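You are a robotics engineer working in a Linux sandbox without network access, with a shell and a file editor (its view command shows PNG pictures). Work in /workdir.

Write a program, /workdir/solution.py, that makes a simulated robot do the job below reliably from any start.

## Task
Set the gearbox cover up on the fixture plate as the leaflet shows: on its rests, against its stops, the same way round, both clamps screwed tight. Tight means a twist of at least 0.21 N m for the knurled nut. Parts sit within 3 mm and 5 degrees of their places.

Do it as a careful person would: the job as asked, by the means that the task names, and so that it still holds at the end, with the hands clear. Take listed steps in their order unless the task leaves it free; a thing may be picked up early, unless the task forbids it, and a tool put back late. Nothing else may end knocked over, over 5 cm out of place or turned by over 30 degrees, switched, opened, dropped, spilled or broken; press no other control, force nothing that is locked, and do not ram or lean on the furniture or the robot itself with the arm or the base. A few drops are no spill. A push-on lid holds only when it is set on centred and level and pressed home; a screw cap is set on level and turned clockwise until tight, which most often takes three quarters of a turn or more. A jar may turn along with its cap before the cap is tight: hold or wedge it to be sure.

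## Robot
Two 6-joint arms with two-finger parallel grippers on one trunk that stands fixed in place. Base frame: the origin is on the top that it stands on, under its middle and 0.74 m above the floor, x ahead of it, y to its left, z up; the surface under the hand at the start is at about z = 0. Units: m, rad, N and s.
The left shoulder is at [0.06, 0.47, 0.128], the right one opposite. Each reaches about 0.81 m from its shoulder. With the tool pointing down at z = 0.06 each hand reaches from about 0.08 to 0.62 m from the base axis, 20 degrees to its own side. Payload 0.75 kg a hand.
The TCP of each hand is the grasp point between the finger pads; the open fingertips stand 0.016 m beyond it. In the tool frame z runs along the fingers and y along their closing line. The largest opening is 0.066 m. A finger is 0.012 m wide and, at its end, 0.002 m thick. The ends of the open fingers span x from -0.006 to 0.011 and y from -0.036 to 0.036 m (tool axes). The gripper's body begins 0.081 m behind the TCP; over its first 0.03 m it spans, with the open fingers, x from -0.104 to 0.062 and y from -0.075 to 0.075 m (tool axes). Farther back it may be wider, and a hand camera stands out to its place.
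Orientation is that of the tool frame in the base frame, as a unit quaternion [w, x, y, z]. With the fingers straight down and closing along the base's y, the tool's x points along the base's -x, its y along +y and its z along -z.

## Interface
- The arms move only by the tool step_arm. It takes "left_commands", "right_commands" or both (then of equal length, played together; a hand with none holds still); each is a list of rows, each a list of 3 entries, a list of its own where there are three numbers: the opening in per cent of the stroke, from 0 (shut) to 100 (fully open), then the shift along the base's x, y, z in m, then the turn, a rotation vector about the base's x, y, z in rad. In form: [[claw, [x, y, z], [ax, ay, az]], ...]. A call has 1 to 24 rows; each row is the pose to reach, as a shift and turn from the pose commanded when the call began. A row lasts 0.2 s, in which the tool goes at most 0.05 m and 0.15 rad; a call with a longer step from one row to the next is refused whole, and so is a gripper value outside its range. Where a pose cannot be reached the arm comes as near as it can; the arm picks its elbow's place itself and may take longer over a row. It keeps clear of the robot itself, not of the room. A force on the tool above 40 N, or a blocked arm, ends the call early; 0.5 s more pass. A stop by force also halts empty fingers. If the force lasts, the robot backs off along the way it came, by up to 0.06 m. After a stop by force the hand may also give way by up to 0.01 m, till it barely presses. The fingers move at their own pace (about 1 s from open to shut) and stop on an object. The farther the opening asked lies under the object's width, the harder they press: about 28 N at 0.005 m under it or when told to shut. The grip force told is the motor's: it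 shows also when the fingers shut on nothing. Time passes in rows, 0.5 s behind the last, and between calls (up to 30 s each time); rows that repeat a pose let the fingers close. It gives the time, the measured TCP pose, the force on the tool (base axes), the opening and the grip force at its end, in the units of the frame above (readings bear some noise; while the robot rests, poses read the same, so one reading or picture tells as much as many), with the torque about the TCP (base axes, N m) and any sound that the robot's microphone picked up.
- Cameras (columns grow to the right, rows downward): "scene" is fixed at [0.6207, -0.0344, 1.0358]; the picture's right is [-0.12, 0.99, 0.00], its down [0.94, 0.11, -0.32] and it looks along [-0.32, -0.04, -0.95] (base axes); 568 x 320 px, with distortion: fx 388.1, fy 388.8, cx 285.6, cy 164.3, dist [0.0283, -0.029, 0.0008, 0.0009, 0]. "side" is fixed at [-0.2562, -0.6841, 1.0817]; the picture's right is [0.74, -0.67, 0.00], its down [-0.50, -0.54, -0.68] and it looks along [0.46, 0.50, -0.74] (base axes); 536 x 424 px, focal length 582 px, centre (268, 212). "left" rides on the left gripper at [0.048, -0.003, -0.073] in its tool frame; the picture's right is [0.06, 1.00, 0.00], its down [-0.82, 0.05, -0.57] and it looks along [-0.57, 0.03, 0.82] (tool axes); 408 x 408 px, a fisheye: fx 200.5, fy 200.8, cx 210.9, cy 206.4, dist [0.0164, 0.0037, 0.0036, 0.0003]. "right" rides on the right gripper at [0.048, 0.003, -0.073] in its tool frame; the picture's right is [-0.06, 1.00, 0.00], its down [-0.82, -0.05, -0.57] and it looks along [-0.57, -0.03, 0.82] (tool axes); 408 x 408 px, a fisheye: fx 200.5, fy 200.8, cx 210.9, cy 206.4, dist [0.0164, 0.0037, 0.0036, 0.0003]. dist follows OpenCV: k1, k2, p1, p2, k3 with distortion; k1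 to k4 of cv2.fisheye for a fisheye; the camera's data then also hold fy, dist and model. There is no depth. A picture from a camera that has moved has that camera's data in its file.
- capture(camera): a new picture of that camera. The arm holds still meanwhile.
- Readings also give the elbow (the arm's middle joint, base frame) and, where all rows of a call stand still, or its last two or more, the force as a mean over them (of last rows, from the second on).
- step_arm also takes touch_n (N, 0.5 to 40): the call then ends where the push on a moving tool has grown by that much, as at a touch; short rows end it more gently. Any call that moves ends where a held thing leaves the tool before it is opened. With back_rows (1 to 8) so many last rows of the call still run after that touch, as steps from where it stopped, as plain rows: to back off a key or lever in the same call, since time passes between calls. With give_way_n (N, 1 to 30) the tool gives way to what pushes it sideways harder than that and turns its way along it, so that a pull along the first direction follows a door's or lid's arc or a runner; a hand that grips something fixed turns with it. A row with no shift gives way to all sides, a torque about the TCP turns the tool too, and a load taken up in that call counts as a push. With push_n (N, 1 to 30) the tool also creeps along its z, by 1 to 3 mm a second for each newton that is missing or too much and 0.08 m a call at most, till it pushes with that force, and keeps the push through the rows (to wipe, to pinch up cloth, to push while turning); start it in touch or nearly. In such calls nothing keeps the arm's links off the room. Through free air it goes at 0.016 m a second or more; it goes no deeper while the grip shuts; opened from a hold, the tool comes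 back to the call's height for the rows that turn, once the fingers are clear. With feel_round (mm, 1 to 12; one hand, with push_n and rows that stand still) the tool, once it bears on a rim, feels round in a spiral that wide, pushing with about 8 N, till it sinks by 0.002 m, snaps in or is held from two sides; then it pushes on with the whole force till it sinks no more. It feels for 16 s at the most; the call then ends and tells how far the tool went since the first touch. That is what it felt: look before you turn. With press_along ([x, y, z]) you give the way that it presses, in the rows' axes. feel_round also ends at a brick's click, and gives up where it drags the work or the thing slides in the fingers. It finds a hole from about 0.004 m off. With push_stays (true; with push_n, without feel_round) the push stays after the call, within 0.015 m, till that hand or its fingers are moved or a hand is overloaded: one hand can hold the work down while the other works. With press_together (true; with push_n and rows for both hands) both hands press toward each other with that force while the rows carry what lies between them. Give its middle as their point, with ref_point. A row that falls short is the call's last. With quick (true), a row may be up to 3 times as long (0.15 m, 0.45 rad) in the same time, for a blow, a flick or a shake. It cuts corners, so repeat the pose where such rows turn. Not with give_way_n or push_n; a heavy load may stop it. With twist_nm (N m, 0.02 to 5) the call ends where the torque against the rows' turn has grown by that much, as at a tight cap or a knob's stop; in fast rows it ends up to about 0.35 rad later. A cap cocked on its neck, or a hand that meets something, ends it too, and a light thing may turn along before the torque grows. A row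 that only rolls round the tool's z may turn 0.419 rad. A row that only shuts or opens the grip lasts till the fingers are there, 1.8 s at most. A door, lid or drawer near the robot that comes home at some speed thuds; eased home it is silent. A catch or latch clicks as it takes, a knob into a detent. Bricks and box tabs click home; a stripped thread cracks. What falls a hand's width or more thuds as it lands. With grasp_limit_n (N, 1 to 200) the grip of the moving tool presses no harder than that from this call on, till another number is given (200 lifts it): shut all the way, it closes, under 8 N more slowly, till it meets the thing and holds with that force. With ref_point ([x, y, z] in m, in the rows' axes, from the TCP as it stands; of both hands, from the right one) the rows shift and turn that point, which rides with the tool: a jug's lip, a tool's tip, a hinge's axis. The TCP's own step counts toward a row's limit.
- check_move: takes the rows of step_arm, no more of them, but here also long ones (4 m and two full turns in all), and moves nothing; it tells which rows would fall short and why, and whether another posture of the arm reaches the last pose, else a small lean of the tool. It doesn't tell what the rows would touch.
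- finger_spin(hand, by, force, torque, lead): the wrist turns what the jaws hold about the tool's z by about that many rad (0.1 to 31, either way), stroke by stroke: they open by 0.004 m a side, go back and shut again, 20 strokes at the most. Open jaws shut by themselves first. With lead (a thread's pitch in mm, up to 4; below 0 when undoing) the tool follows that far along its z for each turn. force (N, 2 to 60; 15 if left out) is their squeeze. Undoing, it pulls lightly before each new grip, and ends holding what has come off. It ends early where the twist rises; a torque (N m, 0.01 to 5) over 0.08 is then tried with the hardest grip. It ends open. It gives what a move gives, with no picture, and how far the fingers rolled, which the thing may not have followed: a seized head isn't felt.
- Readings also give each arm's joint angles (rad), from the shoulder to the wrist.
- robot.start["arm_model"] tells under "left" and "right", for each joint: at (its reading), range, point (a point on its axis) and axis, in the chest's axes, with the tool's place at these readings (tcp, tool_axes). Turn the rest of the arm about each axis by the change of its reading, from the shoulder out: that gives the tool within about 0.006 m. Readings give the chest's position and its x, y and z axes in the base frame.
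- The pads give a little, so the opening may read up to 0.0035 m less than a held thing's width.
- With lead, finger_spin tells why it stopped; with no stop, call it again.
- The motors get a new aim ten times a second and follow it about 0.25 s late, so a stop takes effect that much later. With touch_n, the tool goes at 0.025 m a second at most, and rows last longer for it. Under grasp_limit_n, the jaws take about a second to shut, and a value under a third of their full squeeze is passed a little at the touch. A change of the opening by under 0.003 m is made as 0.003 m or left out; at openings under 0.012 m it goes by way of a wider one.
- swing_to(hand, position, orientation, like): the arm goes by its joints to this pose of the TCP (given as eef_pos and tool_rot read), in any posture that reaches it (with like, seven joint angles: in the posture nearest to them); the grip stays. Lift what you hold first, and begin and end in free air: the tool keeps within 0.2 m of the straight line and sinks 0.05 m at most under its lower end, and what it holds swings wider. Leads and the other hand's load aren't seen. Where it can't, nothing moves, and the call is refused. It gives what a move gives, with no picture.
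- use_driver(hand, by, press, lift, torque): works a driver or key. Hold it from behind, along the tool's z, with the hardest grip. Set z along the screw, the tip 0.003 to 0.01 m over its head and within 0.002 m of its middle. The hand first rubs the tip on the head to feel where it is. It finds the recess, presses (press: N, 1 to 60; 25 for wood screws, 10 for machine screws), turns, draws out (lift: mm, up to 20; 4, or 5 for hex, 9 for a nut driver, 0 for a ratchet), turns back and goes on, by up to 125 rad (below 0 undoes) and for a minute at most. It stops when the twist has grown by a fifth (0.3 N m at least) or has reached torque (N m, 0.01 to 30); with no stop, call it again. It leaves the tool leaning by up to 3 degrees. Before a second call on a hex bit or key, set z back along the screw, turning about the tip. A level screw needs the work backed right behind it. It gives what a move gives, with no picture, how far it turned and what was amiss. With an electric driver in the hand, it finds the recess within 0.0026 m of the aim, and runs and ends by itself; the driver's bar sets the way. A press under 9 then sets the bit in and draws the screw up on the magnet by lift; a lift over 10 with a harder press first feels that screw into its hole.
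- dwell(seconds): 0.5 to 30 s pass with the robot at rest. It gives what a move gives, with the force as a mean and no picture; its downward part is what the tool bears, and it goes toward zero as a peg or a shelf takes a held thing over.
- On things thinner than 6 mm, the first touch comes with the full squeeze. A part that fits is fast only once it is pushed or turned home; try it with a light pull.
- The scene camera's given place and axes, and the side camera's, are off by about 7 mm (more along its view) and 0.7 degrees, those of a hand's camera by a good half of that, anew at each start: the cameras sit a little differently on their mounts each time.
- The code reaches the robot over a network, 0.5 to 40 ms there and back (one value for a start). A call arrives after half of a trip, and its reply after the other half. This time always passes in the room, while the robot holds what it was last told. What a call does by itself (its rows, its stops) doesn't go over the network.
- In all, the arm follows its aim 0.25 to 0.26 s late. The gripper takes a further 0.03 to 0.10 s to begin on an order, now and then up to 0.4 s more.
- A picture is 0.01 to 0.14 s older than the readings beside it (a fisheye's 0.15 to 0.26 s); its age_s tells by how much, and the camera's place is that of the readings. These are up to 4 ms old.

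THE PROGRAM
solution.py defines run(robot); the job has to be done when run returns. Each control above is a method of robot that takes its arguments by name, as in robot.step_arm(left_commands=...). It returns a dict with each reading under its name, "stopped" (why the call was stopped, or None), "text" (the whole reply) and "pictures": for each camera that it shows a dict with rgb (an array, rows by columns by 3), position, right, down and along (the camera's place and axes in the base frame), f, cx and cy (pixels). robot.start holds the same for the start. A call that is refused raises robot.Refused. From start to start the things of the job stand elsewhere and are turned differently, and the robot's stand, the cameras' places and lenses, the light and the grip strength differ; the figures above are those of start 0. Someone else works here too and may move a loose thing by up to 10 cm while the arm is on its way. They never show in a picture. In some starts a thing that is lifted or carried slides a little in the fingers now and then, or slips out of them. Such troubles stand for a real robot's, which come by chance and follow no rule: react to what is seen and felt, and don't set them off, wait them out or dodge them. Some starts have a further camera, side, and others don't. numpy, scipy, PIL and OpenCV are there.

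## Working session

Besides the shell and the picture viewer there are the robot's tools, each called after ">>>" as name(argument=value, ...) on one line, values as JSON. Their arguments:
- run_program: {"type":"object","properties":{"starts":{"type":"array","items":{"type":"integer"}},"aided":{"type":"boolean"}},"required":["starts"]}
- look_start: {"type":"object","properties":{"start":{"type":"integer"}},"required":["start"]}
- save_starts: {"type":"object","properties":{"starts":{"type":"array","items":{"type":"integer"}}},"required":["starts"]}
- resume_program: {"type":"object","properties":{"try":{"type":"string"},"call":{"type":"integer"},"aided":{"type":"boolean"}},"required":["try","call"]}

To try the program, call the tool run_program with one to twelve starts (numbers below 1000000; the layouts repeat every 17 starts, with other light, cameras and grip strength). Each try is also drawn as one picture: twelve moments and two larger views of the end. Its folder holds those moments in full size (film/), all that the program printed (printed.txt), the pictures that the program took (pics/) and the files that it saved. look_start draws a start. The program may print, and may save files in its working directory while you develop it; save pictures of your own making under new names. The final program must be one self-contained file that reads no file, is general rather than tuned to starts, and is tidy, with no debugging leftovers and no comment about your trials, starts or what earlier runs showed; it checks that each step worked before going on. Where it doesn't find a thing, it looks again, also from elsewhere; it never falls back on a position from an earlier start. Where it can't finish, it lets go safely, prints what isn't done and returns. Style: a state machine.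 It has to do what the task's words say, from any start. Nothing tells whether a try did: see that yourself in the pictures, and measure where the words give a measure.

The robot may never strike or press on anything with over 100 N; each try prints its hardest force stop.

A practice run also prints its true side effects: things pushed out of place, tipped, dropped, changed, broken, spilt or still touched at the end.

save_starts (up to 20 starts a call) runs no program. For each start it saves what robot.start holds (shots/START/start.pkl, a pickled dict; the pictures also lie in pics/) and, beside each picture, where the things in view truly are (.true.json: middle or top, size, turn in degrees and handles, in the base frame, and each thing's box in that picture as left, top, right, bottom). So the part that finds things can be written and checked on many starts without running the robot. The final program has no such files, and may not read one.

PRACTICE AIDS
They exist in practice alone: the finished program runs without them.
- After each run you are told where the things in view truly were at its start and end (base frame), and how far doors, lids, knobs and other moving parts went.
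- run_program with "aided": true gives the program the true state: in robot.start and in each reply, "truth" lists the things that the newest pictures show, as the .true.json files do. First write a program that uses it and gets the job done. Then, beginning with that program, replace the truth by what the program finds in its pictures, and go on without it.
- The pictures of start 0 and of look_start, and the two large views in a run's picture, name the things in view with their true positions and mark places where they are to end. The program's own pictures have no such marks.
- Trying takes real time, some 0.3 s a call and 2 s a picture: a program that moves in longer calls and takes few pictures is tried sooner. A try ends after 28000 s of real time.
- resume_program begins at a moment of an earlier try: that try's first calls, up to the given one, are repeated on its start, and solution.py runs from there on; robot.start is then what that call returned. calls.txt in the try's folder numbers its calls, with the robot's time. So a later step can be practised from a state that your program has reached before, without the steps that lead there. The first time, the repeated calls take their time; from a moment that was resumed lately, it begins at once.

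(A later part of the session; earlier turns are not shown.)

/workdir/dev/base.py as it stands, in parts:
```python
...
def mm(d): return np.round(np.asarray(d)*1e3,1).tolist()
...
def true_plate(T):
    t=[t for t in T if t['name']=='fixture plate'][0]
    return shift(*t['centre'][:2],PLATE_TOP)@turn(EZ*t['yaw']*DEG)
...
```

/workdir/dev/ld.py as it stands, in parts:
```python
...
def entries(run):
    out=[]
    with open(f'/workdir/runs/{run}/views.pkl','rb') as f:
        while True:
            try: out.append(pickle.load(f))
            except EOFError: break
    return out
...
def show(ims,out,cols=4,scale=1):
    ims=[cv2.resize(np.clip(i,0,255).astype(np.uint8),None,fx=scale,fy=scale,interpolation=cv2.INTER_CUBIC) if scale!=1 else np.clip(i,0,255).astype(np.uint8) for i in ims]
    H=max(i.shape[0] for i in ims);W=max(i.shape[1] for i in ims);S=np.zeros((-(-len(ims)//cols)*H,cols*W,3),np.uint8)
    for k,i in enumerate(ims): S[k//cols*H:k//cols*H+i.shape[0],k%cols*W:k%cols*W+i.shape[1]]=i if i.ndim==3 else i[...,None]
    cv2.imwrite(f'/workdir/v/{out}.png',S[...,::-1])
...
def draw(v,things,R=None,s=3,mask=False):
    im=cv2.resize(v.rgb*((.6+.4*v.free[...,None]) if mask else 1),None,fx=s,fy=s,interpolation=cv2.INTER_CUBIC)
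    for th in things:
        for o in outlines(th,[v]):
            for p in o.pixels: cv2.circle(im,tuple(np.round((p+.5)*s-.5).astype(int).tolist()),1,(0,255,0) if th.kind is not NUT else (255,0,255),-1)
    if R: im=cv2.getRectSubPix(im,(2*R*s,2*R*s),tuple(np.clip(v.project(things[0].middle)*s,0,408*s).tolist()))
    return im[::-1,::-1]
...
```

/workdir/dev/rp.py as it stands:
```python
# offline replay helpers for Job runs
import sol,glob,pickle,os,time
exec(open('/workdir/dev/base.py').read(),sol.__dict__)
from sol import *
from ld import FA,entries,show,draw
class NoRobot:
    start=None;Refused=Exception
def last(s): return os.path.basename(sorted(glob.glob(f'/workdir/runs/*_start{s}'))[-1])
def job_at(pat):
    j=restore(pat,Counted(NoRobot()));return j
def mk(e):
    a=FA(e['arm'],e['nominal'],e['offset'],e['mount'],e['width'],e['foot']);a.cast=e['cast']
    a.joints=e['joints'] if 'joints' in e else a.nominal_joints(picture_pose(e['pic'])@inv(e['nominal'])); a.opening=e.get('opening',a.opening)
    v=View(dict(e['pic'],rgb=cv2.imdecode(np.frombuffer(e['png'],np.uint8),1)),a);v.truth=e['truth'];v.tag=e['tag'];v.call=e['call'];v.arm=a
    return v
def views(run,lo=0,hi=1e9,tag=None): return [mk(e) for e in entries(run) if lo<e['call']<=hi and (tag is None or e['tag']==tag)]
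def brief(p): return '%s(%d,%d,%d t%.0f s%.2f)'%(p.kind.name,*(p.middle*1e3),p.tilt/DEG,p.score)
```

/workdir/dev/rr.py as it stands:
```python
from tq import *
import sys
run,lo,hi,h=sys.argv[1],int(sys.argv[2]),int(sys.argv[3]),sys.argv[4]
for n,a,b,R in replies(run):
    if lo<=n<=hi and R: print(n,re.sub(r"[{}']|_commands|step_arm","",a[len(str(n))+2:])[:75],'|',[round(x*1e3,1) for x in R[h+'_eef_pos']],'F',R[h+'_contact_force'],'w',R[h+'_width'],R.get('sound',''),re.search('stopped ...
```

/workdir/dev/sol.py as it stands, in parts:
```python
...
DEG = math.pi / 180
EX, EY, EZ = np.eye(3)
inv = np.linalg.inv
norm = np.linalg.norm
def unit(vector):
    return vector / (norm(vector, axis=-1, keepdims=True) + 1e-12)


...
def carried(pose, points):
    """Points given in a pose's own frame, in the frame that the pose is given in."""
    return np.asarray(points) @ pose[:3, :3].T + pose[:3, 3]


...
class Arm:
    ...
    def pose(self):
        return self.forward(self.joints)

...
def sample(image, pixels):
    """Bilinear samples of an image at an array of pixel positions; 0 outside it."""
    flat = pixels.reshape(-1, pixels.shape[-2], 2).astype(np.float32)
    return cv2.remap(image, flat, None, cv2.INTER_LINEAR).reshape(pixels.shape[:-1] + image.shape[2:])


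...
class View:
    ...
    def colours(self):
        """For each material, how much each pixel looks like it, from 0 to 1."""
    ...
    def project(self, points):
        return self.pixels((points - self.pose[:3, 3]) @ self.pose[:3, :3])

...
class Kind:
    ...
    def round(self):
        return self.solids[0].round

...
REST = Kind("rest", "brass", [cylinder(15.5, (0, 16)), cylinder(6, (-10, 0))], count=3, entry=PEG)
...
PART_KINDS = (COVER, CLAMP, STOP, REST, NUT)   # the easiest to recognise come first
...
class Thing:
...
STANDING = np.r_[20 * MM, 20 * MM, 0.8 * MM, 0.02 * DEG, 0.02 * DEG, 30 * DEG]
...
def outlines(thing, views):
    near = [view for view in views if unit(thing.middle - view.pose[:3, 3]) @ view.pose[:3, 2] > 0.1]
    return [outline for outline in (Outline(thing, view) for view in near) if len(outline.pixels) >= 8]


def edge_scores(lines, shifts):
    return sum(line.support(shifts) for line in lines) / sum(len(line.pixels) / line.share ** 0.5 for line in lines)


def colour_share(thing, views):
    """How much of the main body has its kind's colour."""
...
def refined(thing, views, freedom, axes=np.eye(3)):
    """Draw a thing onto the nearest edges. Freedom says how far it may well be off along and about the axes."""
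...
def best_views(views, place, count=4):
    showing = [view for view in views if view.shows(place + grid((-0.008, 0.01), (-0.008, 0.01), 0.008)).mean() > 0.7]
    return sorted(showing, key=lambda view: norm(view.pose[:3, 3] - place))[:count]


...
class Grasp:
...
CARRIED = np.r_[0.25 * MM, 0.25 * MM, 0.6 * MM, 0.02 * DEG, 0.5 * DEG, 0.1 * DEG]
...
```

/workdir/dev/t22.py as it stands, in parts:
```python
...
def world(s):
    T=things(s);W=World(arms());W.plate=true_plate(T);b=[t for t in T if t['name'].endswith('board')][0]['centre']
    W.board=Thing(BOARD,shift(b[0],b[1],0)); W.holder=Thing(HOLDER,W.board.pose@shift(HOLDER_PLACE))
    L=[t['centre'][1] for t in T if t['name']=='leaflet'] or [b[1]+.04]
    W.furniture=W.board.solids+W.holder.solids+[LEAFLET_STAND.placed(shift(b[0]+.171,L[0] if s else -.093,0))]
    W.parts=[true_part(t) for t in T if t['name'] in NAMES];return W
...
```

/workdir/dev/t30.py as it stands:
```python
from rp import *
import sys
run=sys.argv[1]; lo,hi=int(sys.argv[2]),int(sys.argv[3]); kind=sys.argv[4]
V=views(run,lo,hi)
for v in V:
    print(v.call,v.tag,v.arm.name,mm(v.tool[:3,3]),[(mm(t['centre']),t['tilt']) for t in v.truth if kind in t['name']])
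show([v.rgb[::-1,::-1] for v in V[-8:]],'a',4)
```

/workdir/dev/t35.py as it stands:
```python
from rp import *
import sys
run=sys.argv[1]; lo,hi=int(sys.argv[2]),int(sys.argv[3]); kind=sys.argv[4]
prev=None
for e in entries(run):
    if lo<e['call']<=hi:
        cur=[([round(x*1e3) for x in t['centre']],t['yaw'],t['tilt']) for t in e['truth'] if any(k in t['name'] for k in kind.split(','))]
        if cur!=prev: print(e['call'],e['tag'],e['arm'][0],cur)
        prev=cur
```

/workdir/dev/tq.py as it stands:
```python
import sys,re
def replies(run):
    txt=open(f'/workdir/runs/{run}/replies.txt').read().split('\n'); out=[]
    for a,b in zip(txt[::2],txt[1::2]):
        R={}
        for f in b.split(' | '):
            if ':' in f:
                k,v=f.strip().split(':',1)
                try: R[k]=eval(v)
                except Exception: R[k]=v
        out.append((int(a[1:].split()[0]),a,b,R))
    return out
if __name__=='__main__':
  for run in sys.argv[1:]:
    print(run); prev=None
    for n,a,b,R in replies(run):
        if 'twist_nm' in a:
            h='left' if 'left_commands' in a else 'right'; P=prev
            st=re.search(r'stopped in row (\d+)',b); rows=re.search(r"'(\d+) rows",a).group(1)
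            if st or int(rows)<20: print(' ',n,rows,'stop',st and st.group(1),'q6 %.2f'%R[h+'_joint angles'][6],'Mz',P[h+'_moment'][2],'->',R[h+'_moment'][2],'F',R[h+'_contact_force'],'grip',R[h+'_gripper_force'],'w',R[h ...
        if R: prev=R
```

View /workdir/v/a.png

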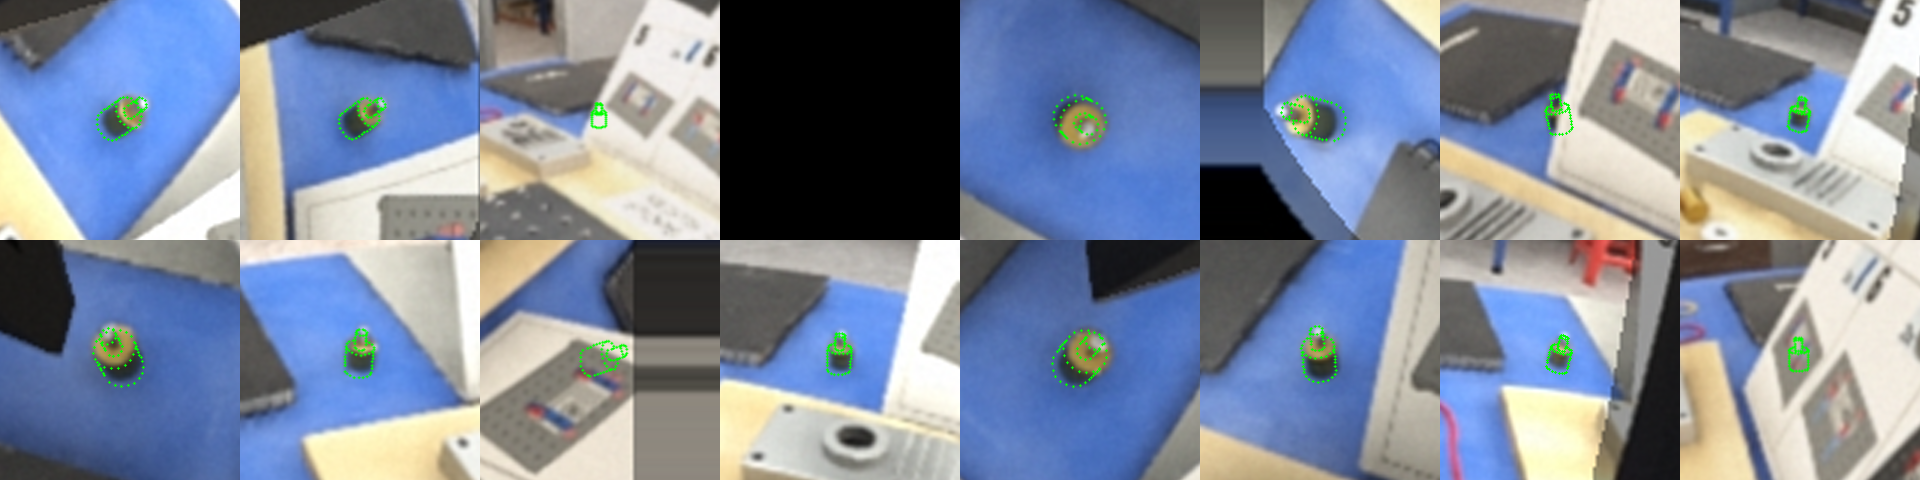

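```bash
cd /workdir/dev && cat > t38.py <<'E'
from rp import *
run='024_start12'
j=job_at(run+'/cp_0385_INSPECT.pkl'); P=[p for p in j.world.loose if p.kind is REST][0]
for lo,hi in((49,75),(176,208),(270,299),(311,341),(341,347)):
    V=views(run,lo,hi); B=best_views(V,P.middle)
    for v in B:
        r=refined(P,[v],STANDING); L=outlines(r,[v])
        top=carried(P.pose,[[.0055*np.cos(a),.0055*np.sin(a),0] for a in np.arange(0,6.2,.8)])
        print(lo,int(norm(v.pose[:3,3]-P.middle)*1e3),'share %.2f'%colour_share(P,[v]),'edge %.2f'%(edge_scores(L,np.zeros((1,3)))[0] if L else 0),'top tint',np.median(sample(v.tint,v.project(top)),0),'gray %.0f'%np.median(sample(v.gray,v.project(top))),'brass %.2f'%sample(v.colours['brass'],v.project(top)).mean())
E
python t38.py
```

```text
49 315 share 0.17 edge 0.58 top tint [ 0.1  -0.29] gray 135 brass 0.22
49 353 share 0.16 edge 0.60 top tint [ 0.1  -0.25] gray 129 brass 0.18
49 724 share 0.00 edge -0.05 top tint [ 0.01 -0.01] gray 236 brass 0.00
176 220 share 0.46 edge 0.79 top tint [ 0.14 -0.36] gray 122 brass 0.48
176 286 share 0.17 edge 0.69 top tint [ 0.1  -0.38] gray 140 brass 0.35
176 424 share 0.00 edge 0.04 top tint [ 0.04 -0.05] gray 137 brass 0.00
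176 512 share 0.00 edge 0.41 top tint [ 0.03 -0.06] gray 141 brass 0.00
270 226 share 0.43 edge 0.67 top tint [ 0.14 -0.44] gray 130 brass 0.64
270 349 share 0.05 edge 0.45 top tint [ 0.08 -0.24] gray 129 brass 0.09
270 387 share 0.00 edge -0.06 top tint [ 0.04 -0.07] gray 152 brass 0.00
270 412 share 0.00 edge 0.47 top tint [ 0.05 -0.13] gray 139 brass 0.00
311 217 share 0.51 edge 0.73 top tint [ 0.14 -0.38] gray 118 brass 0.49
311 291 share 0.32 edge 0.62 top tint [ 0.11 -0.23] gray 135 brass 0.29
311 468 share 0.01 edge 0.40 top tint [ 0.07 -0.1 ] gray 148 brass 0.01
311 516 share 0.00 edge 0.10 top tint [ 0.01 -0.01] gray 155 brass 0.00
341 168 share 0.65 edge 0.83 top tint [ 0.17 -0.53] gray 108 brass 0.67
341 169 share 0.35 edge 0.74 top tint [ 0.15 -0.47] gray 128 brass 0.68
341 171 share 0.48 edge 0.68 top tint [ 0.15 -0.39] gray 98 brass 0.54
```

```bash
cd /workdir/dev && sed -n '/^#208 CHOOSE/,/^#225 HAND/p' ../runs/024_start12/log.txt | cut -c1-150; python rr.py 024_start12 208 225 left | cut -c1-170; python t30.py 024_start12 208 225 stop | cut -c1-200; echo; sed -n '/cover <-/,/clamp at B3/p' ../runs/024_start9/log.txt | tail -22| cut -c1-150; python t35.py 024_start9 395 700 cover,plate | head; grep -h draw_up ../runs/024_*/log.txt | awk '{printf "%s/%s ",$3,$8}'
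```

```text
#208 CHOOSE 15s cpu t=515 rest at C7 <- rest(403,162,21 t100 s0.40) L105>R0 site 2.6
#208 INSPECT 14s cpu t=557 rest at C7 <- rest(402,162,19 t92 s0.49) L120>R0 site 6.3 err[0.2, 1.3, 0.0] t92/90
    #216+1 grip left 14 -> 13.8 
    #217+4 settle [-0.2, 0.6, -0.9, 0.0, 0.1, 0.5]
    #221+1 settle [0.4, -0.0, 0.2, 0.1, 0.1, -0.1]
    #222+1 grip left 0 -> 4.5 
    #224 in hand [-12.3, 0.0, 19.7] change [0.0, 0.0, 0.0, 0.0, 0.0, 0.0] err[1.2, -0.7, 0.1] t92/90
#214 PICK 0s cpu t=585 
#225 CARRY 8s cpu t=585 rest at C7 <- rest(402,162,19 t92 s0.49) L120>R0 site 2.5
    #228 in hand [-12.3, 0.0, 19.7] change [0.0, 0.0, 0.0, 0.0, 0.0, 0.0] err[-0.6, 0.1, 0.6] t64/63
    #228+5 settle [1.0, -0.6, 0.7, -0.0, 0.1, -0.2]
    #235+1 grip right 28 -> 27.5 
    #236+2 settle [-0.0, -0.2, 0.1, 0.0, 0.2, -0.3]
    #238+1 grip right 0 -> 14.7 
    #239+1 grip left 16 -> 15.7 
    #241 in hand [1.7, -0.1, 12.0] change [-0.0, -0.1, -0.1, 0.0, -0.0, -0.0] err[-0.8, 0.7, 1.9] t64/64
#225 HAND_OVER 1s cpu t=624 
209  left: 14 rows claw 100 to [193.9, 131.8, -67.2, 1.6, 0.3, -0.5] | [395.3, 157.1, 79.3] F [1.6, -1.5, 4.5] w 0.0659  
211  left: 18 rows claw 100 to [3.6, 21.6, 1.0, 2.3, 2.3, -99.9] | [400.6, 179.9, 79.6] F [-2.3, 2.2, 1.9] w 0.0659  
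213  left: 18 rows claw 100 to [20.3, -7.0, 1.3, 2.4, 2.1, -99.8] | [420.0, 172.4, 82.3] F [0.2, -1.9, 3.8] w 0.0659  
215  left: 15 rows claw 100 to [-8.1, 13.9, -5.0, -20.4, 20.4, 45.8] | [412.2, 187.5, 79.0] F [1.0, -0.9, 4.1] w 0.0659  
217  left: 3 rows claw 21 to [0.0, 0.0, 0.0, 0.0, 0.0, 0.0] | [412.7, 188.3, 77.5] F [0.0, 0.5, 3.0] w 0.0138  
218  left: 4 rows claw 21 to [-1.3, -2.8, -29.0, -0.1, 0.1, 0.0] | [414.1, 185.5, 47.5] F [2.0, -0.4, 4.5] w 0.0138  
219  left: 2 rows claw 21 to [0.7, -1.9, 15.1, -1.0, -1.6, 0.1] | [411.8, 185.2, 47.4] F [9.4, -4.1, -2.3] w 0.0138  
220  left: 2 rows claw 21 to [-2.8, 0.2, 1.2, 0.1, 0.6, -0.4] | [409.8, 184.6, 48.9] F [8.1, -4.6, -3.4] w 0.0138  
221  left: 2 rows claw 21 to [3.2, -0.6, -10.4, 0.7, 0.7, -0.2] | [411.3, 183.9, 50.2] F [-8.2, 4.1, 0.9] w 0.0138  
222  left: 5 rows claw 21 to [-1.8, 3.0, -26.3, 0.1, 0.3, 0.5] | [410.3, 184.5, 27.3] F [0.8, 0.2, 3.6] w 0.0138  
223  left: 3 rows claw 0 to [0.0, 0.0, 0.0, 0.0, 0.0, 0.0] | [409.8, 184.7, 27.2] F [1.7, -0.4, 8.6] w 0.0045  
225  left: 5 rows claw 0 to [3.5, -2.2, 39.6, -1.1, -1.8, 0.2] | [409.3, 185.1, 47.9] F [-1.1, -0.9, -5.3] w 0.0045  
210 INSPECT left [390.8, 153.4, 80.3] [([349.0, 119.0, 22.0], 90), ([390.0, 213.0, 33.0], 0), ([335.0, 239.0, 33.0], 0)]
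212 INSPECT left [396.3, 176.0, 80.7] [([349.0, 119.0, 22.0], 90), ([390.0, 213.0, 33.0], 0), ([335.0, 239.0, 33.0], 0)]
214 INSPECT left [415.7, 168.4, 83.4] [([349.0, 119.0, 22.0], 90), ([390.0, 213.0, 33.0], 0), ([335.0, 239.0, 33.0], 0)]
216 PICK left [411.0, 182.8, 83.5] [([349.0, 119.0, 22.0], 90), ([390.0, 213.0, 33.0], 0), ([335.0, 239.0, 33.0], 0)]
224 PICK left [409.5, 180.1, 31.5] [([349.0, 119.0, 22.0], 90), ([364.0, 211.0, 22.0], 90), ([335.0, 239.0, 33.0], 0)]

#375 INSPECT 4s cpu t=855 cover <- cover(471,191,20 t0 s0.78) L16>L16 site 1.5 err[0.8, -0.5, -0.6] t0/0
    #385+1 grip left 66 -> 65.9 
    #386+1 settle [0.0, -0.6, 0.6, -0.0, -0.2, 0.2]
    #387+1 settle [-0.2, 0.2, 0.9, -0.1, 0.0, 0.1]
    #388+1 grip left 0 -> 54.6 
    #390 in hand [3.2, 0.2, 9.9] change [-0.1, 0.2, 0.0, 0.0, -0.0, 0.0] err[0.8, -0.4, -0.6] t0/0
#383 PICK 0s cpu t=867 
#391 CARRY 0s cpu t=867 cover <- cover(471,191,20 t0 s0.78) L16>L16 site 1.2
    #393+4 settle [1.0, -0.2, 1.1, -0.3, -0.3, 0.4]
    #398 in hand [3.2, 0.3, 9.8] change [-0.0, 0.0, -0.1, -0.0, -0.0, -0.0] err[-0.6, -0.2, -1.0] t0/1
    #398+5 settle [-1.7, 1.5, -2.4, 0.5, 0.3, 0.0]
    #403+1 lower aim 32 at [0.0, 0.1, 30.7, 0.2, -0.1, 0.1] F [1.7, -2.2, 1.1]
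    #404+1 lower aim -5 at [0.0, -0.6, -0.8, -0.3, -0.3, 0.3] F [4.7, -7.8, 11.7]
    #405+1 lower aim -1 at [-3.6, 0.1, -0.3, -0.1, 0.1, 0.0] F [-9.7, 12.9, -2.2]
    #406+1 lower aim -1 at [-4.1, -0.9, 1.0, -0.4, -0.2, -0.1] F [8.8, -17.8, -3.4]
    #408+1 grip left 66 -> 65.7 
#391 PUT 0s cpu t=897 
    #410+1 grip left 66 -> 65.7 
    #412 plate [0.3, -0.4, -0.1]
    #412 in place True 0.61 [-1.1, 1.0, -0.1] tilt 0.1 yaw -1.2
#410 CHECK 0s cpu t=898 
#412 CHOOSE 0s cpu t=898 clamp at B3 <- clamp(431,-228,58 t0 s0.74) R0>R0 site 0.6
398 PUT l [([342, -40, 54], -90.0, 0), ([339, -41, 126], -90.0, 1)]
412 CHECK l [([342, -40, 54], -90.0, 0), ([341, -38, 63], -90.0, 0)]
449 CHECK r [([342, -40, 54], -90.0, 0), ([341, -37, 63], -90.0, 0)]
468 PICK r [([342, -40, 54], -90.0, 0), ([341, -38, 63], -90.0, 0)]
0.29/24 0.21/25 0.21/25 0.32/25 0.33/25 0.35/25 0.30/25 0.38/25 0.29/33 0.39/33 0.27/33 0.32/33 0.43/33 0.36/29 0.34/29 0.36/30 0.36/30 0.27/33 0.41/33 0.35/33 0.33/22 0.29/22 0.33/23 0.36/23 0.20/23 0.32/22 0.35/23 0.25/33 0.36/33 0.35/33 
```

View /workdir/v/a.png

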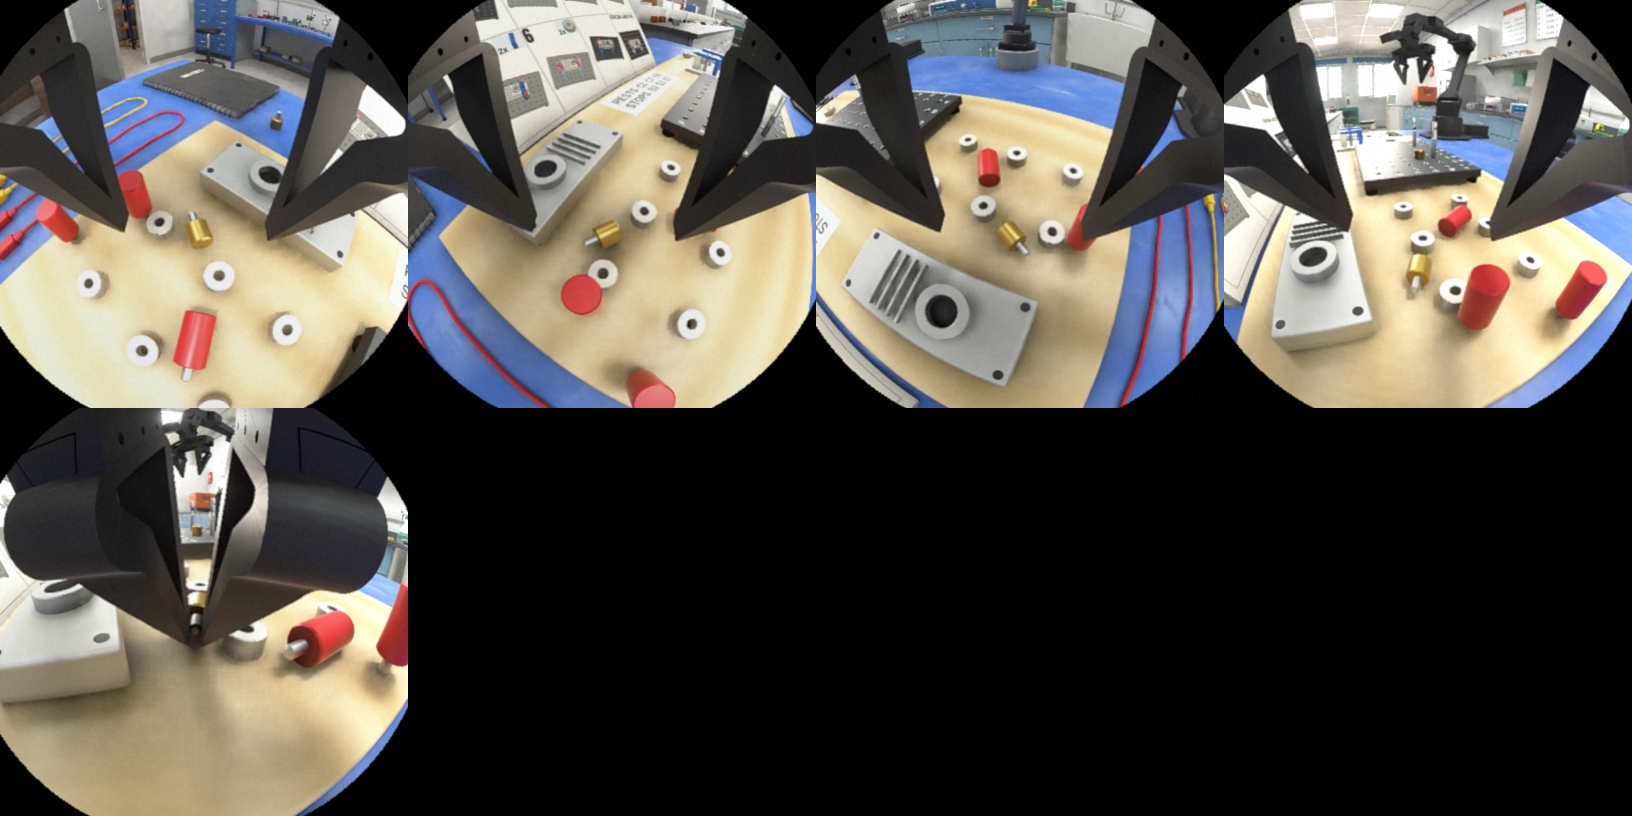

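```bash
cd /workdir/dev && cat > t39.py <<'E'
from rp import *
import sys,re
for run in sys.argv[1:]:
    S={}
    for e in entries(run):
        T={t['name']:t for t in e['truth']}
        if 'fixture plate' in T and 'cast gearbox cover' in T and T['cast gearbox cover']['centre'][2]>.06 and T['cast gearbox cover']['centre'][2]<.066:
            S[e['call']]=(mm(carried(inv(true_plate(e['truth'])),T['cast gearbox cover']['centre'])[:2]),T['cast gearbox cover']['yaw']-T['fixture plate']['yaw'])
    L=open(f'/workdir/runs/{run}/log.txt').read()
    if S: print(run,S[min(S)],S[max(S)],re.findall(r'lower aim -1 at (\[[^,]*,[^,]*,[^,]*)',L)[-2:],re.findall(r'lower aim -1.*?in place (.*?)\n',L,re.S)[-1:])
E
python t39.py $(cd ../runs; ls -d 021_* 024_*)
```

```text
021_start1 ([0.0, 2.0], 0.0) ([0.0, 1.0], 0.0) ['[-1.6, -2.4, 0.2', '[-0.6, -3.3, 0.1'] ['True 0.84 [1.5, -0.4, 0.4] tilt 0.1 yaw -0.2']
021_start15 ([-3.0, 2.0], 0.0) ([-2.0, 1.0], 0.0) ['[-1.4, 1.7, 0.3', '[-1.0, -0.1, 0.4'] ['True 0.89 [0.8, 1.6, -0.1] tilt 0.1 yaw -0.1']
021_start2 ([-2.0, 2.0], 0.0) ([-2.0, -0.1], 0.0) ['[-2.3, -0.7, 0.4', '[-1.5, -1.4, 0.7'] ['True 0.86 [0.3, 1.0, 0.2] tilt 0.0 yaw -0.6']
021_start7 ([-0.1, 2.0], 0.0) ([-1.0, 1.0], 0.0) ['[1.4, -2.8, 0.1', '[3.7, -0.8, 0.4'] ['True 0.90 [0.5, 0.8, 0.4] tilt 0.0 yaw -0.3']
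024_start10 ([-1.0, 2.0], 0.0) ([-1.0, 2.0], 0.0) ['[-1.5, 0.1, 0.6', '[-0.5, -1.7, 0.6'] ['True 0.91 [1.2, 0.4, 0.2] tilt 0.1 yaw 0.2']
024_start11 ([0.0, 2.0], 0.0) ([0.0, 1.0], 0.0) ['[-2.4, -0.0, 0.4', '[-1.9, -2.9, 0.1'] ['True 0.86 [0.8, -1.3, 0.1] tilt 0.0 yaw -0.1']
024_start13 ([-1.7, 2.2], 0.0) ([-1.9, 1.2], 0.0) ['[-0.1, 1.2, -0.0', '[-1.5, 1.2, -1.2'] ['True 0.91 [1.1, -1.0, -0.0] tilt 0.0 yaw -0.1']
024_start14 ([-3.0, 2.0], 0.0) ([-2.0, 1.0], 0.0) ['[-3.0, -0.1, -0.2', '[-2.5, -1.9, -0.2'] ['True 0.85 [0.3, 0.8, 0.3] tilt 0.0 yaw -0.5']
024_start3 ([-2.0, 2.0], 0.0) ([-1.0, 0.0], 0.0) ['[-1.9, -0.5, -0.2', '[-2.9, -2.4, 0.6'] ['True 0.86 [0.0, 0.7, 0.1] tilt 0.0 yaw -0.1']
024_start4 ([-1.6, 1.5], 1.0) ([-1.9, 0.6], 0.0) ['[-3.2, -2.2, 0.1', '[-0.7, -2.2, 0.5'] ['True 0.87 [1.0, 0.8, 0.3] tilt 0.1 yaw 0.3']
024_start5 ([-2.7, 2.4], 0.0) ([-2.4, 1.5], 0.0) ['[-1.3, -0.3, 0.1', '[0.4, -0.3, 0.8'] ['True 0.88 [-1.1, 1.5, 0.4] tilt 0.0 yaw -0.2']
024_start6 ([-0.8, 1.8], 0.0) ([-0.8, 1.8], 0.0) ['[-0.7, -0.2, 0.6', '[2.7, -2.1, 0.3'] ['True 0.89 [0.8, 1.0, 0.1] tilt 0.1 yaw -0.4']
024_start8 ([-2.0, 1.0], 0.0) ([-1.0, 0.0], 0.0) ['[-3.7, -1.3, -0.8', '[-2.0, -1.8, -0.3'] ['True 0.88 [-0.1, 0.7, -0.3] tilt 0.1 yaw 0.1']
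024_start9 ([-2.0, -1.0], 0.0) ([-2.0, -2.0], 0.0) ['[-3.6, 0.1, -0.3', '[-4.1, -0.9, 1.0'] ['True 0.61 [-1.1, 1.0, -0.1] tilt 0.1 yaw -1.2']
```

```bash
cd /workdir/dev && cat ../runs/024_start0/printed.txt | cut -c1-150; sed -n '/stop at E7/,$p' ../runs/024_start0/log.txt | cut -c1-170 | head -48
```

```text
PICK: the fingers missed the stop
HAND_OVER: the left arm was stopped: stopped in row 13 (left hand): the held thing left the tool; the commanded pose is now the measured one
CHOOSE: no stop is in sight
CHOOSE: no stop is in sight
CHOOSE: no stop is in sight
#289 CHOOSE 0s cpu t=642 stop at E7 <- stop(570,188,10 t89 s0.55) None
#289 INSPECT 13s cpu t=672 stop at E7 <- stop(570,186,8 t89 s0.79) L105>R0 site 2.8 err[1.5, -0.9, -1.0] t89/90
    #304+1 grip left 20 -> 19.7 
    #305+4 settle [-0.8, -0.1, 1.4, -0.0, 0.2, 0.2]
    #309+5 settle [-1.2, -0.3, 0.2, 0.2, 0.2, -0.2]
    #314+1 grip left 0 -> 17.4 
    #315+1 grip left 27 -> 27.3 
#300 PICK SETBACK 0s cpu t=709 
    #322 plate [0.5, 0.0, -0.1]
#316 RECOVER 0s cpu t=723 
#322 SURVEY 20s cpu t=807 cover(473,138,21 t0 s0.68) clamp(429,-359,58 t0 s0.73) clamp(429,-278,58 t0 s0.67) stop(571,187,11 t92 s0.57) nut(500,-340,21 t0 s0.75) nut(539,
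#355 CHOOSE 7s cpu t=807 stop at E7 <- stop(571,187,11 t92 s0.57) None
#355 INSPECT 4s cpu t=845 stop at E7 <- stop(570,186,9 t89 s0.67) None err[10.4, -0.8, 0.5] t89/90
    #364+1 grip left 33 -> 33.1 
    #365+3 settle [-0.2, 0.1, 1.6, -0.2, 0.1, 0.1]
    #368+2 settle [-0.2, -0.4, 0.5, 0.1, -0.2, -0.3]
    #370+1 grip left 0 -> 17.4 
    #372 in hand [1.5, 0.1, 11.5] change [0.0, 0.1, -0.0, 0.0, 0.0, 0.0] err[11.3, -0.5, 0.5] t89/90
#361 PICK 0s cpu t=866 
#373 CARRY 0s cpu t=866 stop at E7 <- stop(570,186,9 t89 s0.67) None
    #375+1 lower aim -2 at [1.3, 0.1, 0.0, -0.0, -0.3, 0.0] F [5.9, -2.7, 11.5]
    #377+1 grip left 31 -> 30.4 
#373 LAY_DOWN SETBACK 3s cpu t=883 
#379 CHOOSE 7s cpu t=883 stop at E7 <- stop(249,90,21 t89 s0.43) L105>R0 site 2.7
#379 INSPECT 11s cpu t=902 stop at E7 <- stop(250,92,20 t90 s0.77) L105>R0 site 2.6 err[0.1, 0.3, -1.5] t90/90
    #387+1 grip left 20 -> 20.3 
    #388+2 settle [-0.3, -0.6, 0.3, -0.0, -0.0, -0.0]
    #390+1 settle [0.6, 0.1, 0.2, -0.3, -0.0, -0.2]
    #391+1 grip left 0 -> 4.6 
    #393 in hand [24.6, 0.2, 17.7] change [0.6, 0.2, 0.2, 0.0, -0.0, -0.0] err[2.7, 0.4, -0.5] t90/90
#385 PICK 0s cpu t=924 
#394 CARRY 7s cpu t=924 stop at E7 <- stop(250,92,20 t90 s0.77) L105>R0 site 2.5
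#394 HAND_OVER SETBACK 1s cpu t=939 
    #397+1 grip left 32 -> 31.9 
    #401 plate [-0.3, -0.1, 0.1]
#396 RECOVER 0s cpu t=952 
#401 SURVEY 28s cpu t=1013 cover(473,138,21 t0 s0.70) clamp(428,-285,58 t0 s0.56) clamp(431,-359,58 t0 s0.52) nut(500,-339,22 t0 s0.67) nut(539,-154,12 t37 s0.59)
#430 CHOOSE SETBACK 0s cpu t=1013 stop at E7 <- stop(250,92,20 t90 s0.77) L105>R0 site 2.5
    #434 plate [-0.2, -0.2, -0.1]
#430 RECOVER 0s cpu t=1051 
#434 SURVEY 24s cpu t=1113 cover(473,138,21 t0 s0.70) clamp(429,-279,58 t0 s0.86) clamp(430,-359,58 t0 s0.74) nut(539,-154,12 t37 s0.59) nut(358,-456,13 t90 s0.44)
#464 CHOOSE SETBACK 0s cpu t=1113 stop at E7 <- stop(250,92,20 t90 s0.77) L105>R0 site 2.5
    #467 plate [0.2, -0.0, 0.0]
#464 RECOVER 0s cpu t=1145 
#467 SURVEY 29s cpu t=1227 cover(472,139,20 t0 s0.67) clamp(430,-359,58 t0 s0.74) clamp(429,-280,58 t0 s0.64) stop(270,329,14 t73 s0.34) nut(539,-154,12 t37 s0.59) nut(50
#499 CHOOSE 7s cpu t=1227 stop at E7 <- stop(270,329,14 t73 s0.34) L105>R0 site 3.5
#499 INSPECT 5s cpu t=1271 stop at E7 <- stop(270,329,14 t73 s0.34) L105>R0 site 3.5 err[-79.6, 345.9, -32.4] t73/0
#505 CHOOSE SETBACK 0s cpu t=1271 stop at E7 <- stop(270,329,14 t73 s0.34) L105>R0 site 3.5
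```

```bash
cd /workdir/dev && cat > t40.py <<'E'
from rp import *
import collections
D=pickle.load(open('inhand.pkl','rb')); S=collections.defaultdict(list)
for d in D:
    v=mk(d['e']); k=[k for k in PART_KINDS if k.name==d['kind']][0]
    part=Thing(k,v.tool@inv(d['grasp'])); across=unit(v.tool[:3,1]*[1,1,0]); axes=np.column_stack([np.cross(across,EZ),across,EZ])
    s=refined(part,[v],CARRIED,axes); L=outlines(s,[v])
    S[(d['kind'],round(d['width']*1e3),round(Grasp(d['grasp'],0).slant/DEG/30)*30)].append((round(float(s.score),2),d['run'][4:]+'#%d'%d['call'],d['tag'][0],len(L[0].pixels) if L else 0))
for k,x in sorted(S.items()): x.sort(); print(k,len(x),'median',x[len(x)//2][0],x[len(x)//2][3],[y[:3] for y in x[:4]])
E
python t40.py
```

```text
('clamp', 18, 0) 56 median 0.81 105 [(0.22, 'start6#497', 'P'), (0.37, 'start6#481', 'P'), (0.49, 'start10#564', 'P'), (0.5, 'start10#568', 'P')]
('cover', 55, 0) 20 median 0.76 179 [(0.57, 'start7#330', 'P'), (0.59, 'start7#334', 'P'), (0.69, 'start13#454', 'P'), (0.71, 'start8#350', 'P')]
('cover', 55, 30) 20 median 0.7 178 [(0.06, 'start10#382', 'P'), (0.53, 'start10#374', 'P'), (0.59, 'start14#494', 'P'), (0.63, 'start1#399', 'P')]
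('nut', 28, 0) 48 median 0.69 65 [(0.27, 'start1#617', 'P'), (0.32, 'start1#613', 'P'), (0.42, 'start13#644', 'P'), (0.59, 'start5#540', 'P')]
('nut', 28, 30) 10 median 0.82 62 [(0.55, 'start2#644', 'P'), (0.63, 'start2#637', 'P'), (0.71, 'start3#614', 'P'), (0.77, 'start14#736', 'P')]
('rest', 6, 90) 4 median 0.66 43 [(0.6, 'start14#232', 'H'), (0.61, 'start9#208', 'P'), (0.66, 'start14#227', 'P'), (0.7, 'start9#212', 'H')]
('rest', 6, 120) 18 median 0.58 53 [(-0.1, 'start2#197', 'H'), (0.06, 'start2#193', 'P'), (0.11, 'start12#228', 'H'), (0.15, 'start12#224', 'P')]
('rest', 6, 180) 4 median 0.25 43 [(0.19, 'start11#198', 'P'), (0.21, 'start15#195', 'H'), (0.25, 'start11#203', 'H'), (0.42, 'start15#189', 'P')]
('rest', 16, 0) 106 median 0.72 41 [(0.03, 'start8#149', 'P'), (0.39, 'start5#197', 'P'), (0.54, 'start8#118', 'P'), (0.54, 'start8#155', 'P')]
('rest', 16, 30) 14 median 0.69 49 [(0.31, 'start14#315', 'P'), (0.47, 'start15#96', 'P'), (0.52, 'start7#188', 'P'), (0.65, 'start0#90', 'P')]
('rest', 16, 60) 1 median 0.74 45 [(0.74, 'start9#181', 'P')]
('stop', 6, 90) 2 median 0.4 38 [(0.27, 'start6#346', 'P'), (0.4, 'start6#350', 'H')]
('stop', 6, 120) 12 median 0.73 61 [(0.42, 'start0#393', 'P'), (0.43, 'start2#312', 'P'), (0.69, 'start3#267', 'H'), (0.7, 'start2#375', 'H')]
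('stop', 19, 0) 81 median 0.78 59 [(0.66, 'start8#282', 'P'), (0.67, 'start13#280', 'P'), (0.67, 'start15#316', 'P'), (0.69, 'start13#359', 'P')]
('stop', 19, 30) 11 median 0.77 64 [(0.65, 'start3#323', 'P'), (0.68, 'start3#318', 'P'), (0.74, 'start15#278', 'P'), (0.76, 'start9#292', 'P')]
('stop', 19, 60) 1 median 0.64 59 [(0.64, 'start0#372', 'P')]
('stop', 19, 90) 1 median 0.59 81 [(0.59, 'start6#326', 'P')]
```

```bash
cd /workdir/dev && cat > t41.py <<'E'
from rp import *
import sys
D=pickle.load(open('inhand.pkl','rb')); ims=[]
for n in sys.argv[1:]:
    d=[d for d in D if d['run'][4:]+'#%d'%d['call']==n][0]
    v=mk(d['e']); k=[k for k in PART_KINDS if k.name==d['kind']][0]
    part=Thing(k,v.tool@inv(d['grasp'])); print(n,d['err'],'share %.2f'%colour_share(part,[v]))
    ims.append(draw(v,[part],50,3,True))
show(ims,'a',5)
E
python t41.py start8#149 start14#315 start5#197 start1#617 start10#564 start15#96 start13#644 start2#197 start12#228 start11#198; grep -B6 -A12 "#149 in hand" ../runs/024_start8/log.txt | cut -c1-150;  grep -B3 -A22 "#315 in hand" ../runs/024_start14/log.txt | cut -c1-150
```

```text
start8#149 err[-0.6, 0.4, -0.1] t0/0 share 0.00
start14#315 err[0.0, 0.1, 0.4] t0/1 share 0.68
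start5#197 err[1.3, -0.2, -0.3] t0/0 share 0.52
start1#617 err[-0.3, -1.7, -0.2] t0/0 share 0.92
start10#564 err[-0.5, 0.2, -8.1] t0/0 share 0.87
start15#96 err[1.3, -1.5, 0.7] t0/1 share 0.99
start13#644 err[-0.4, 0.5, -1.3] t0/0 share 0.15
start2#197 err[2.3, 1.8, -1.2] t40/42 share 0.97
start12#228 err[-0.6, 0.1, 0.6] t64/63 share 0.08
start11#198 err[0.5, -0.4, -0.6] t179/180 share 0.10
#134 CHECK 0s cpu t=321 
#136 CHOOSE 6s cpu t=321 rest at C7 <- rest(280,9,41 t0 s0.86) R0>R0 site 0.2
    #141+1 grip right 30 -> 30.1 
    #142+2 settle [-0.5, -0.2, 0.3, -0.3, -0.2, -0.4]
    #144+3 settle [-0.4, 0.5, 0.7, 0.3, 0.1, -0.1]
    #147+1 grip right 0 -> 14.8 
    #149 in hand [1.1, 0.0, 10.8] change [0.0, 0.0, 0.0, 0.0, 0.0, 0.0] err[-0.6, 0.4, -0.1] t0/0
#136 PICK 0s cpu t=351 
#150 CARRY 0s cpu t=351 rest at C7 <- rest(280,9,41 t0 s0.86) R0>R0 site 0.1
    #152+2 settle [1.1, -0.4, 2.1, 0.3, -0.1, -0.1]
    #155 in hand [1.1, -0.0, 10.8] change [-0.0, -0.0, -0.0, 0.0, -0.0, 0.0] err[-0.5, 0.4, -0.1] t0/1
    #155 plate [-0.5, 0.3, 0.1]
    #155+5 settle [0.8, 0.1, 0.5, 0.1, 0.0, -0.3]
    #160+1 lower aim -3 at [0.1, 0.3, 0.1, -0.2, 0.1, -0.1] F [0.3, 1.9, 14.0]
    #161+1 lower aim -5 at [0.0, 0.0, 0.0, -0.2, 0.1, -0.1] F [-3.6, -1.6, 16.2]
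    #163+1 grip right 30 -> 29.7 
#150 PUT 0s cpu t=373 
    #165+1 grip right 66 -> 65.7 
    #167 plate [-0.1, -0.2, 0.0]
    #307+1 settle [-0.6, 0.2, 0.9, 0.2, -0.0, -0.3]
    #308+5 settle [-0.3, 1.1, -1.2, -0.2, -0.3, 0.2]
    #313+1 grip left 0 -> 14.4 
    #315 in hand [3.8, 0.1, 13.2] change [0.2, 0.1, -0.0, -0.0, -0.0, -0.0] err[0.0, 0.1, 0.4] t0/1
#303 PICK 0s cpu t=732 
#316 CARRY 0s cpu t=732 rest at D5 <- rest(296,143,30 t0 s0.82) L16>L16 site 1.7
    #317+4 settle [-0.9, -0.4, 3.8, -0.3, 0.1, -0.1]
    #322 in hand [3.8, 0.1, 13.1] change [-0.1, -0.0, -0.1, -0.0, -0.0, -0.0] err[-0.5, 0.9, 1.3] t0/1
    #322 plate [0.1, -0.3, -0.1]
    #322+5 settle [0.2, -1.7, 0.4, -0.5, -0.1, -0.2]
    #327+1 lower aim -3 at [-0.1, 0.0, 1.0, -0.0, 0.0, 0.1] F [2.8, -4.5, 14.4]
    #328+1 lower aim -5 at [0.4, -0.5, 0.1, -0.2, -0.1, 0.1] F [3.2, -9.2, 16.0]
    #330+1 grip left 30 -> 30.4 
#316 PUT 0s cpu t=753 
    #332+1 grip left 66 -> 65.6 
    #334 plate [0.3, -0.3, 0.0]
    #334 in place True 0.90 [0.4, -0.9, -0.1] tilt 0.1 
#332 CHECK 0s cpu t=755 
#334 CHOOSE 1s cpu t=755 stop at D2 <- stop(402,-172,38 t0 s0.91) R0>R0 site 0.0
#334 INSPECT 6s cpu t=780 stop at D2 <- stop(402,-172,38 t0 s0.92) R0>R0 site 0.0 err[-0.1, 0.4, 0.3] t0/0
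    #345+1 grip right 33 -> 32.6 
    #346+1 settle [-0.5, 0.1, -0.3, 0.0, -0.1, -0.1]
    #347+2 settle [-0.2, -0.0, -0.5, -0.1, -0.0, -0.2]
    #349+1 grip right 0 -> 17.6 
    #351 in hand [2.1, 0.2, 11.6] change [-0.1, 0.2, 0.0, -0.0, -0.0, -0.0] err[0.0, 0.4, 0.4] t0/1
#343 PICK 0s cpu t=798 
```

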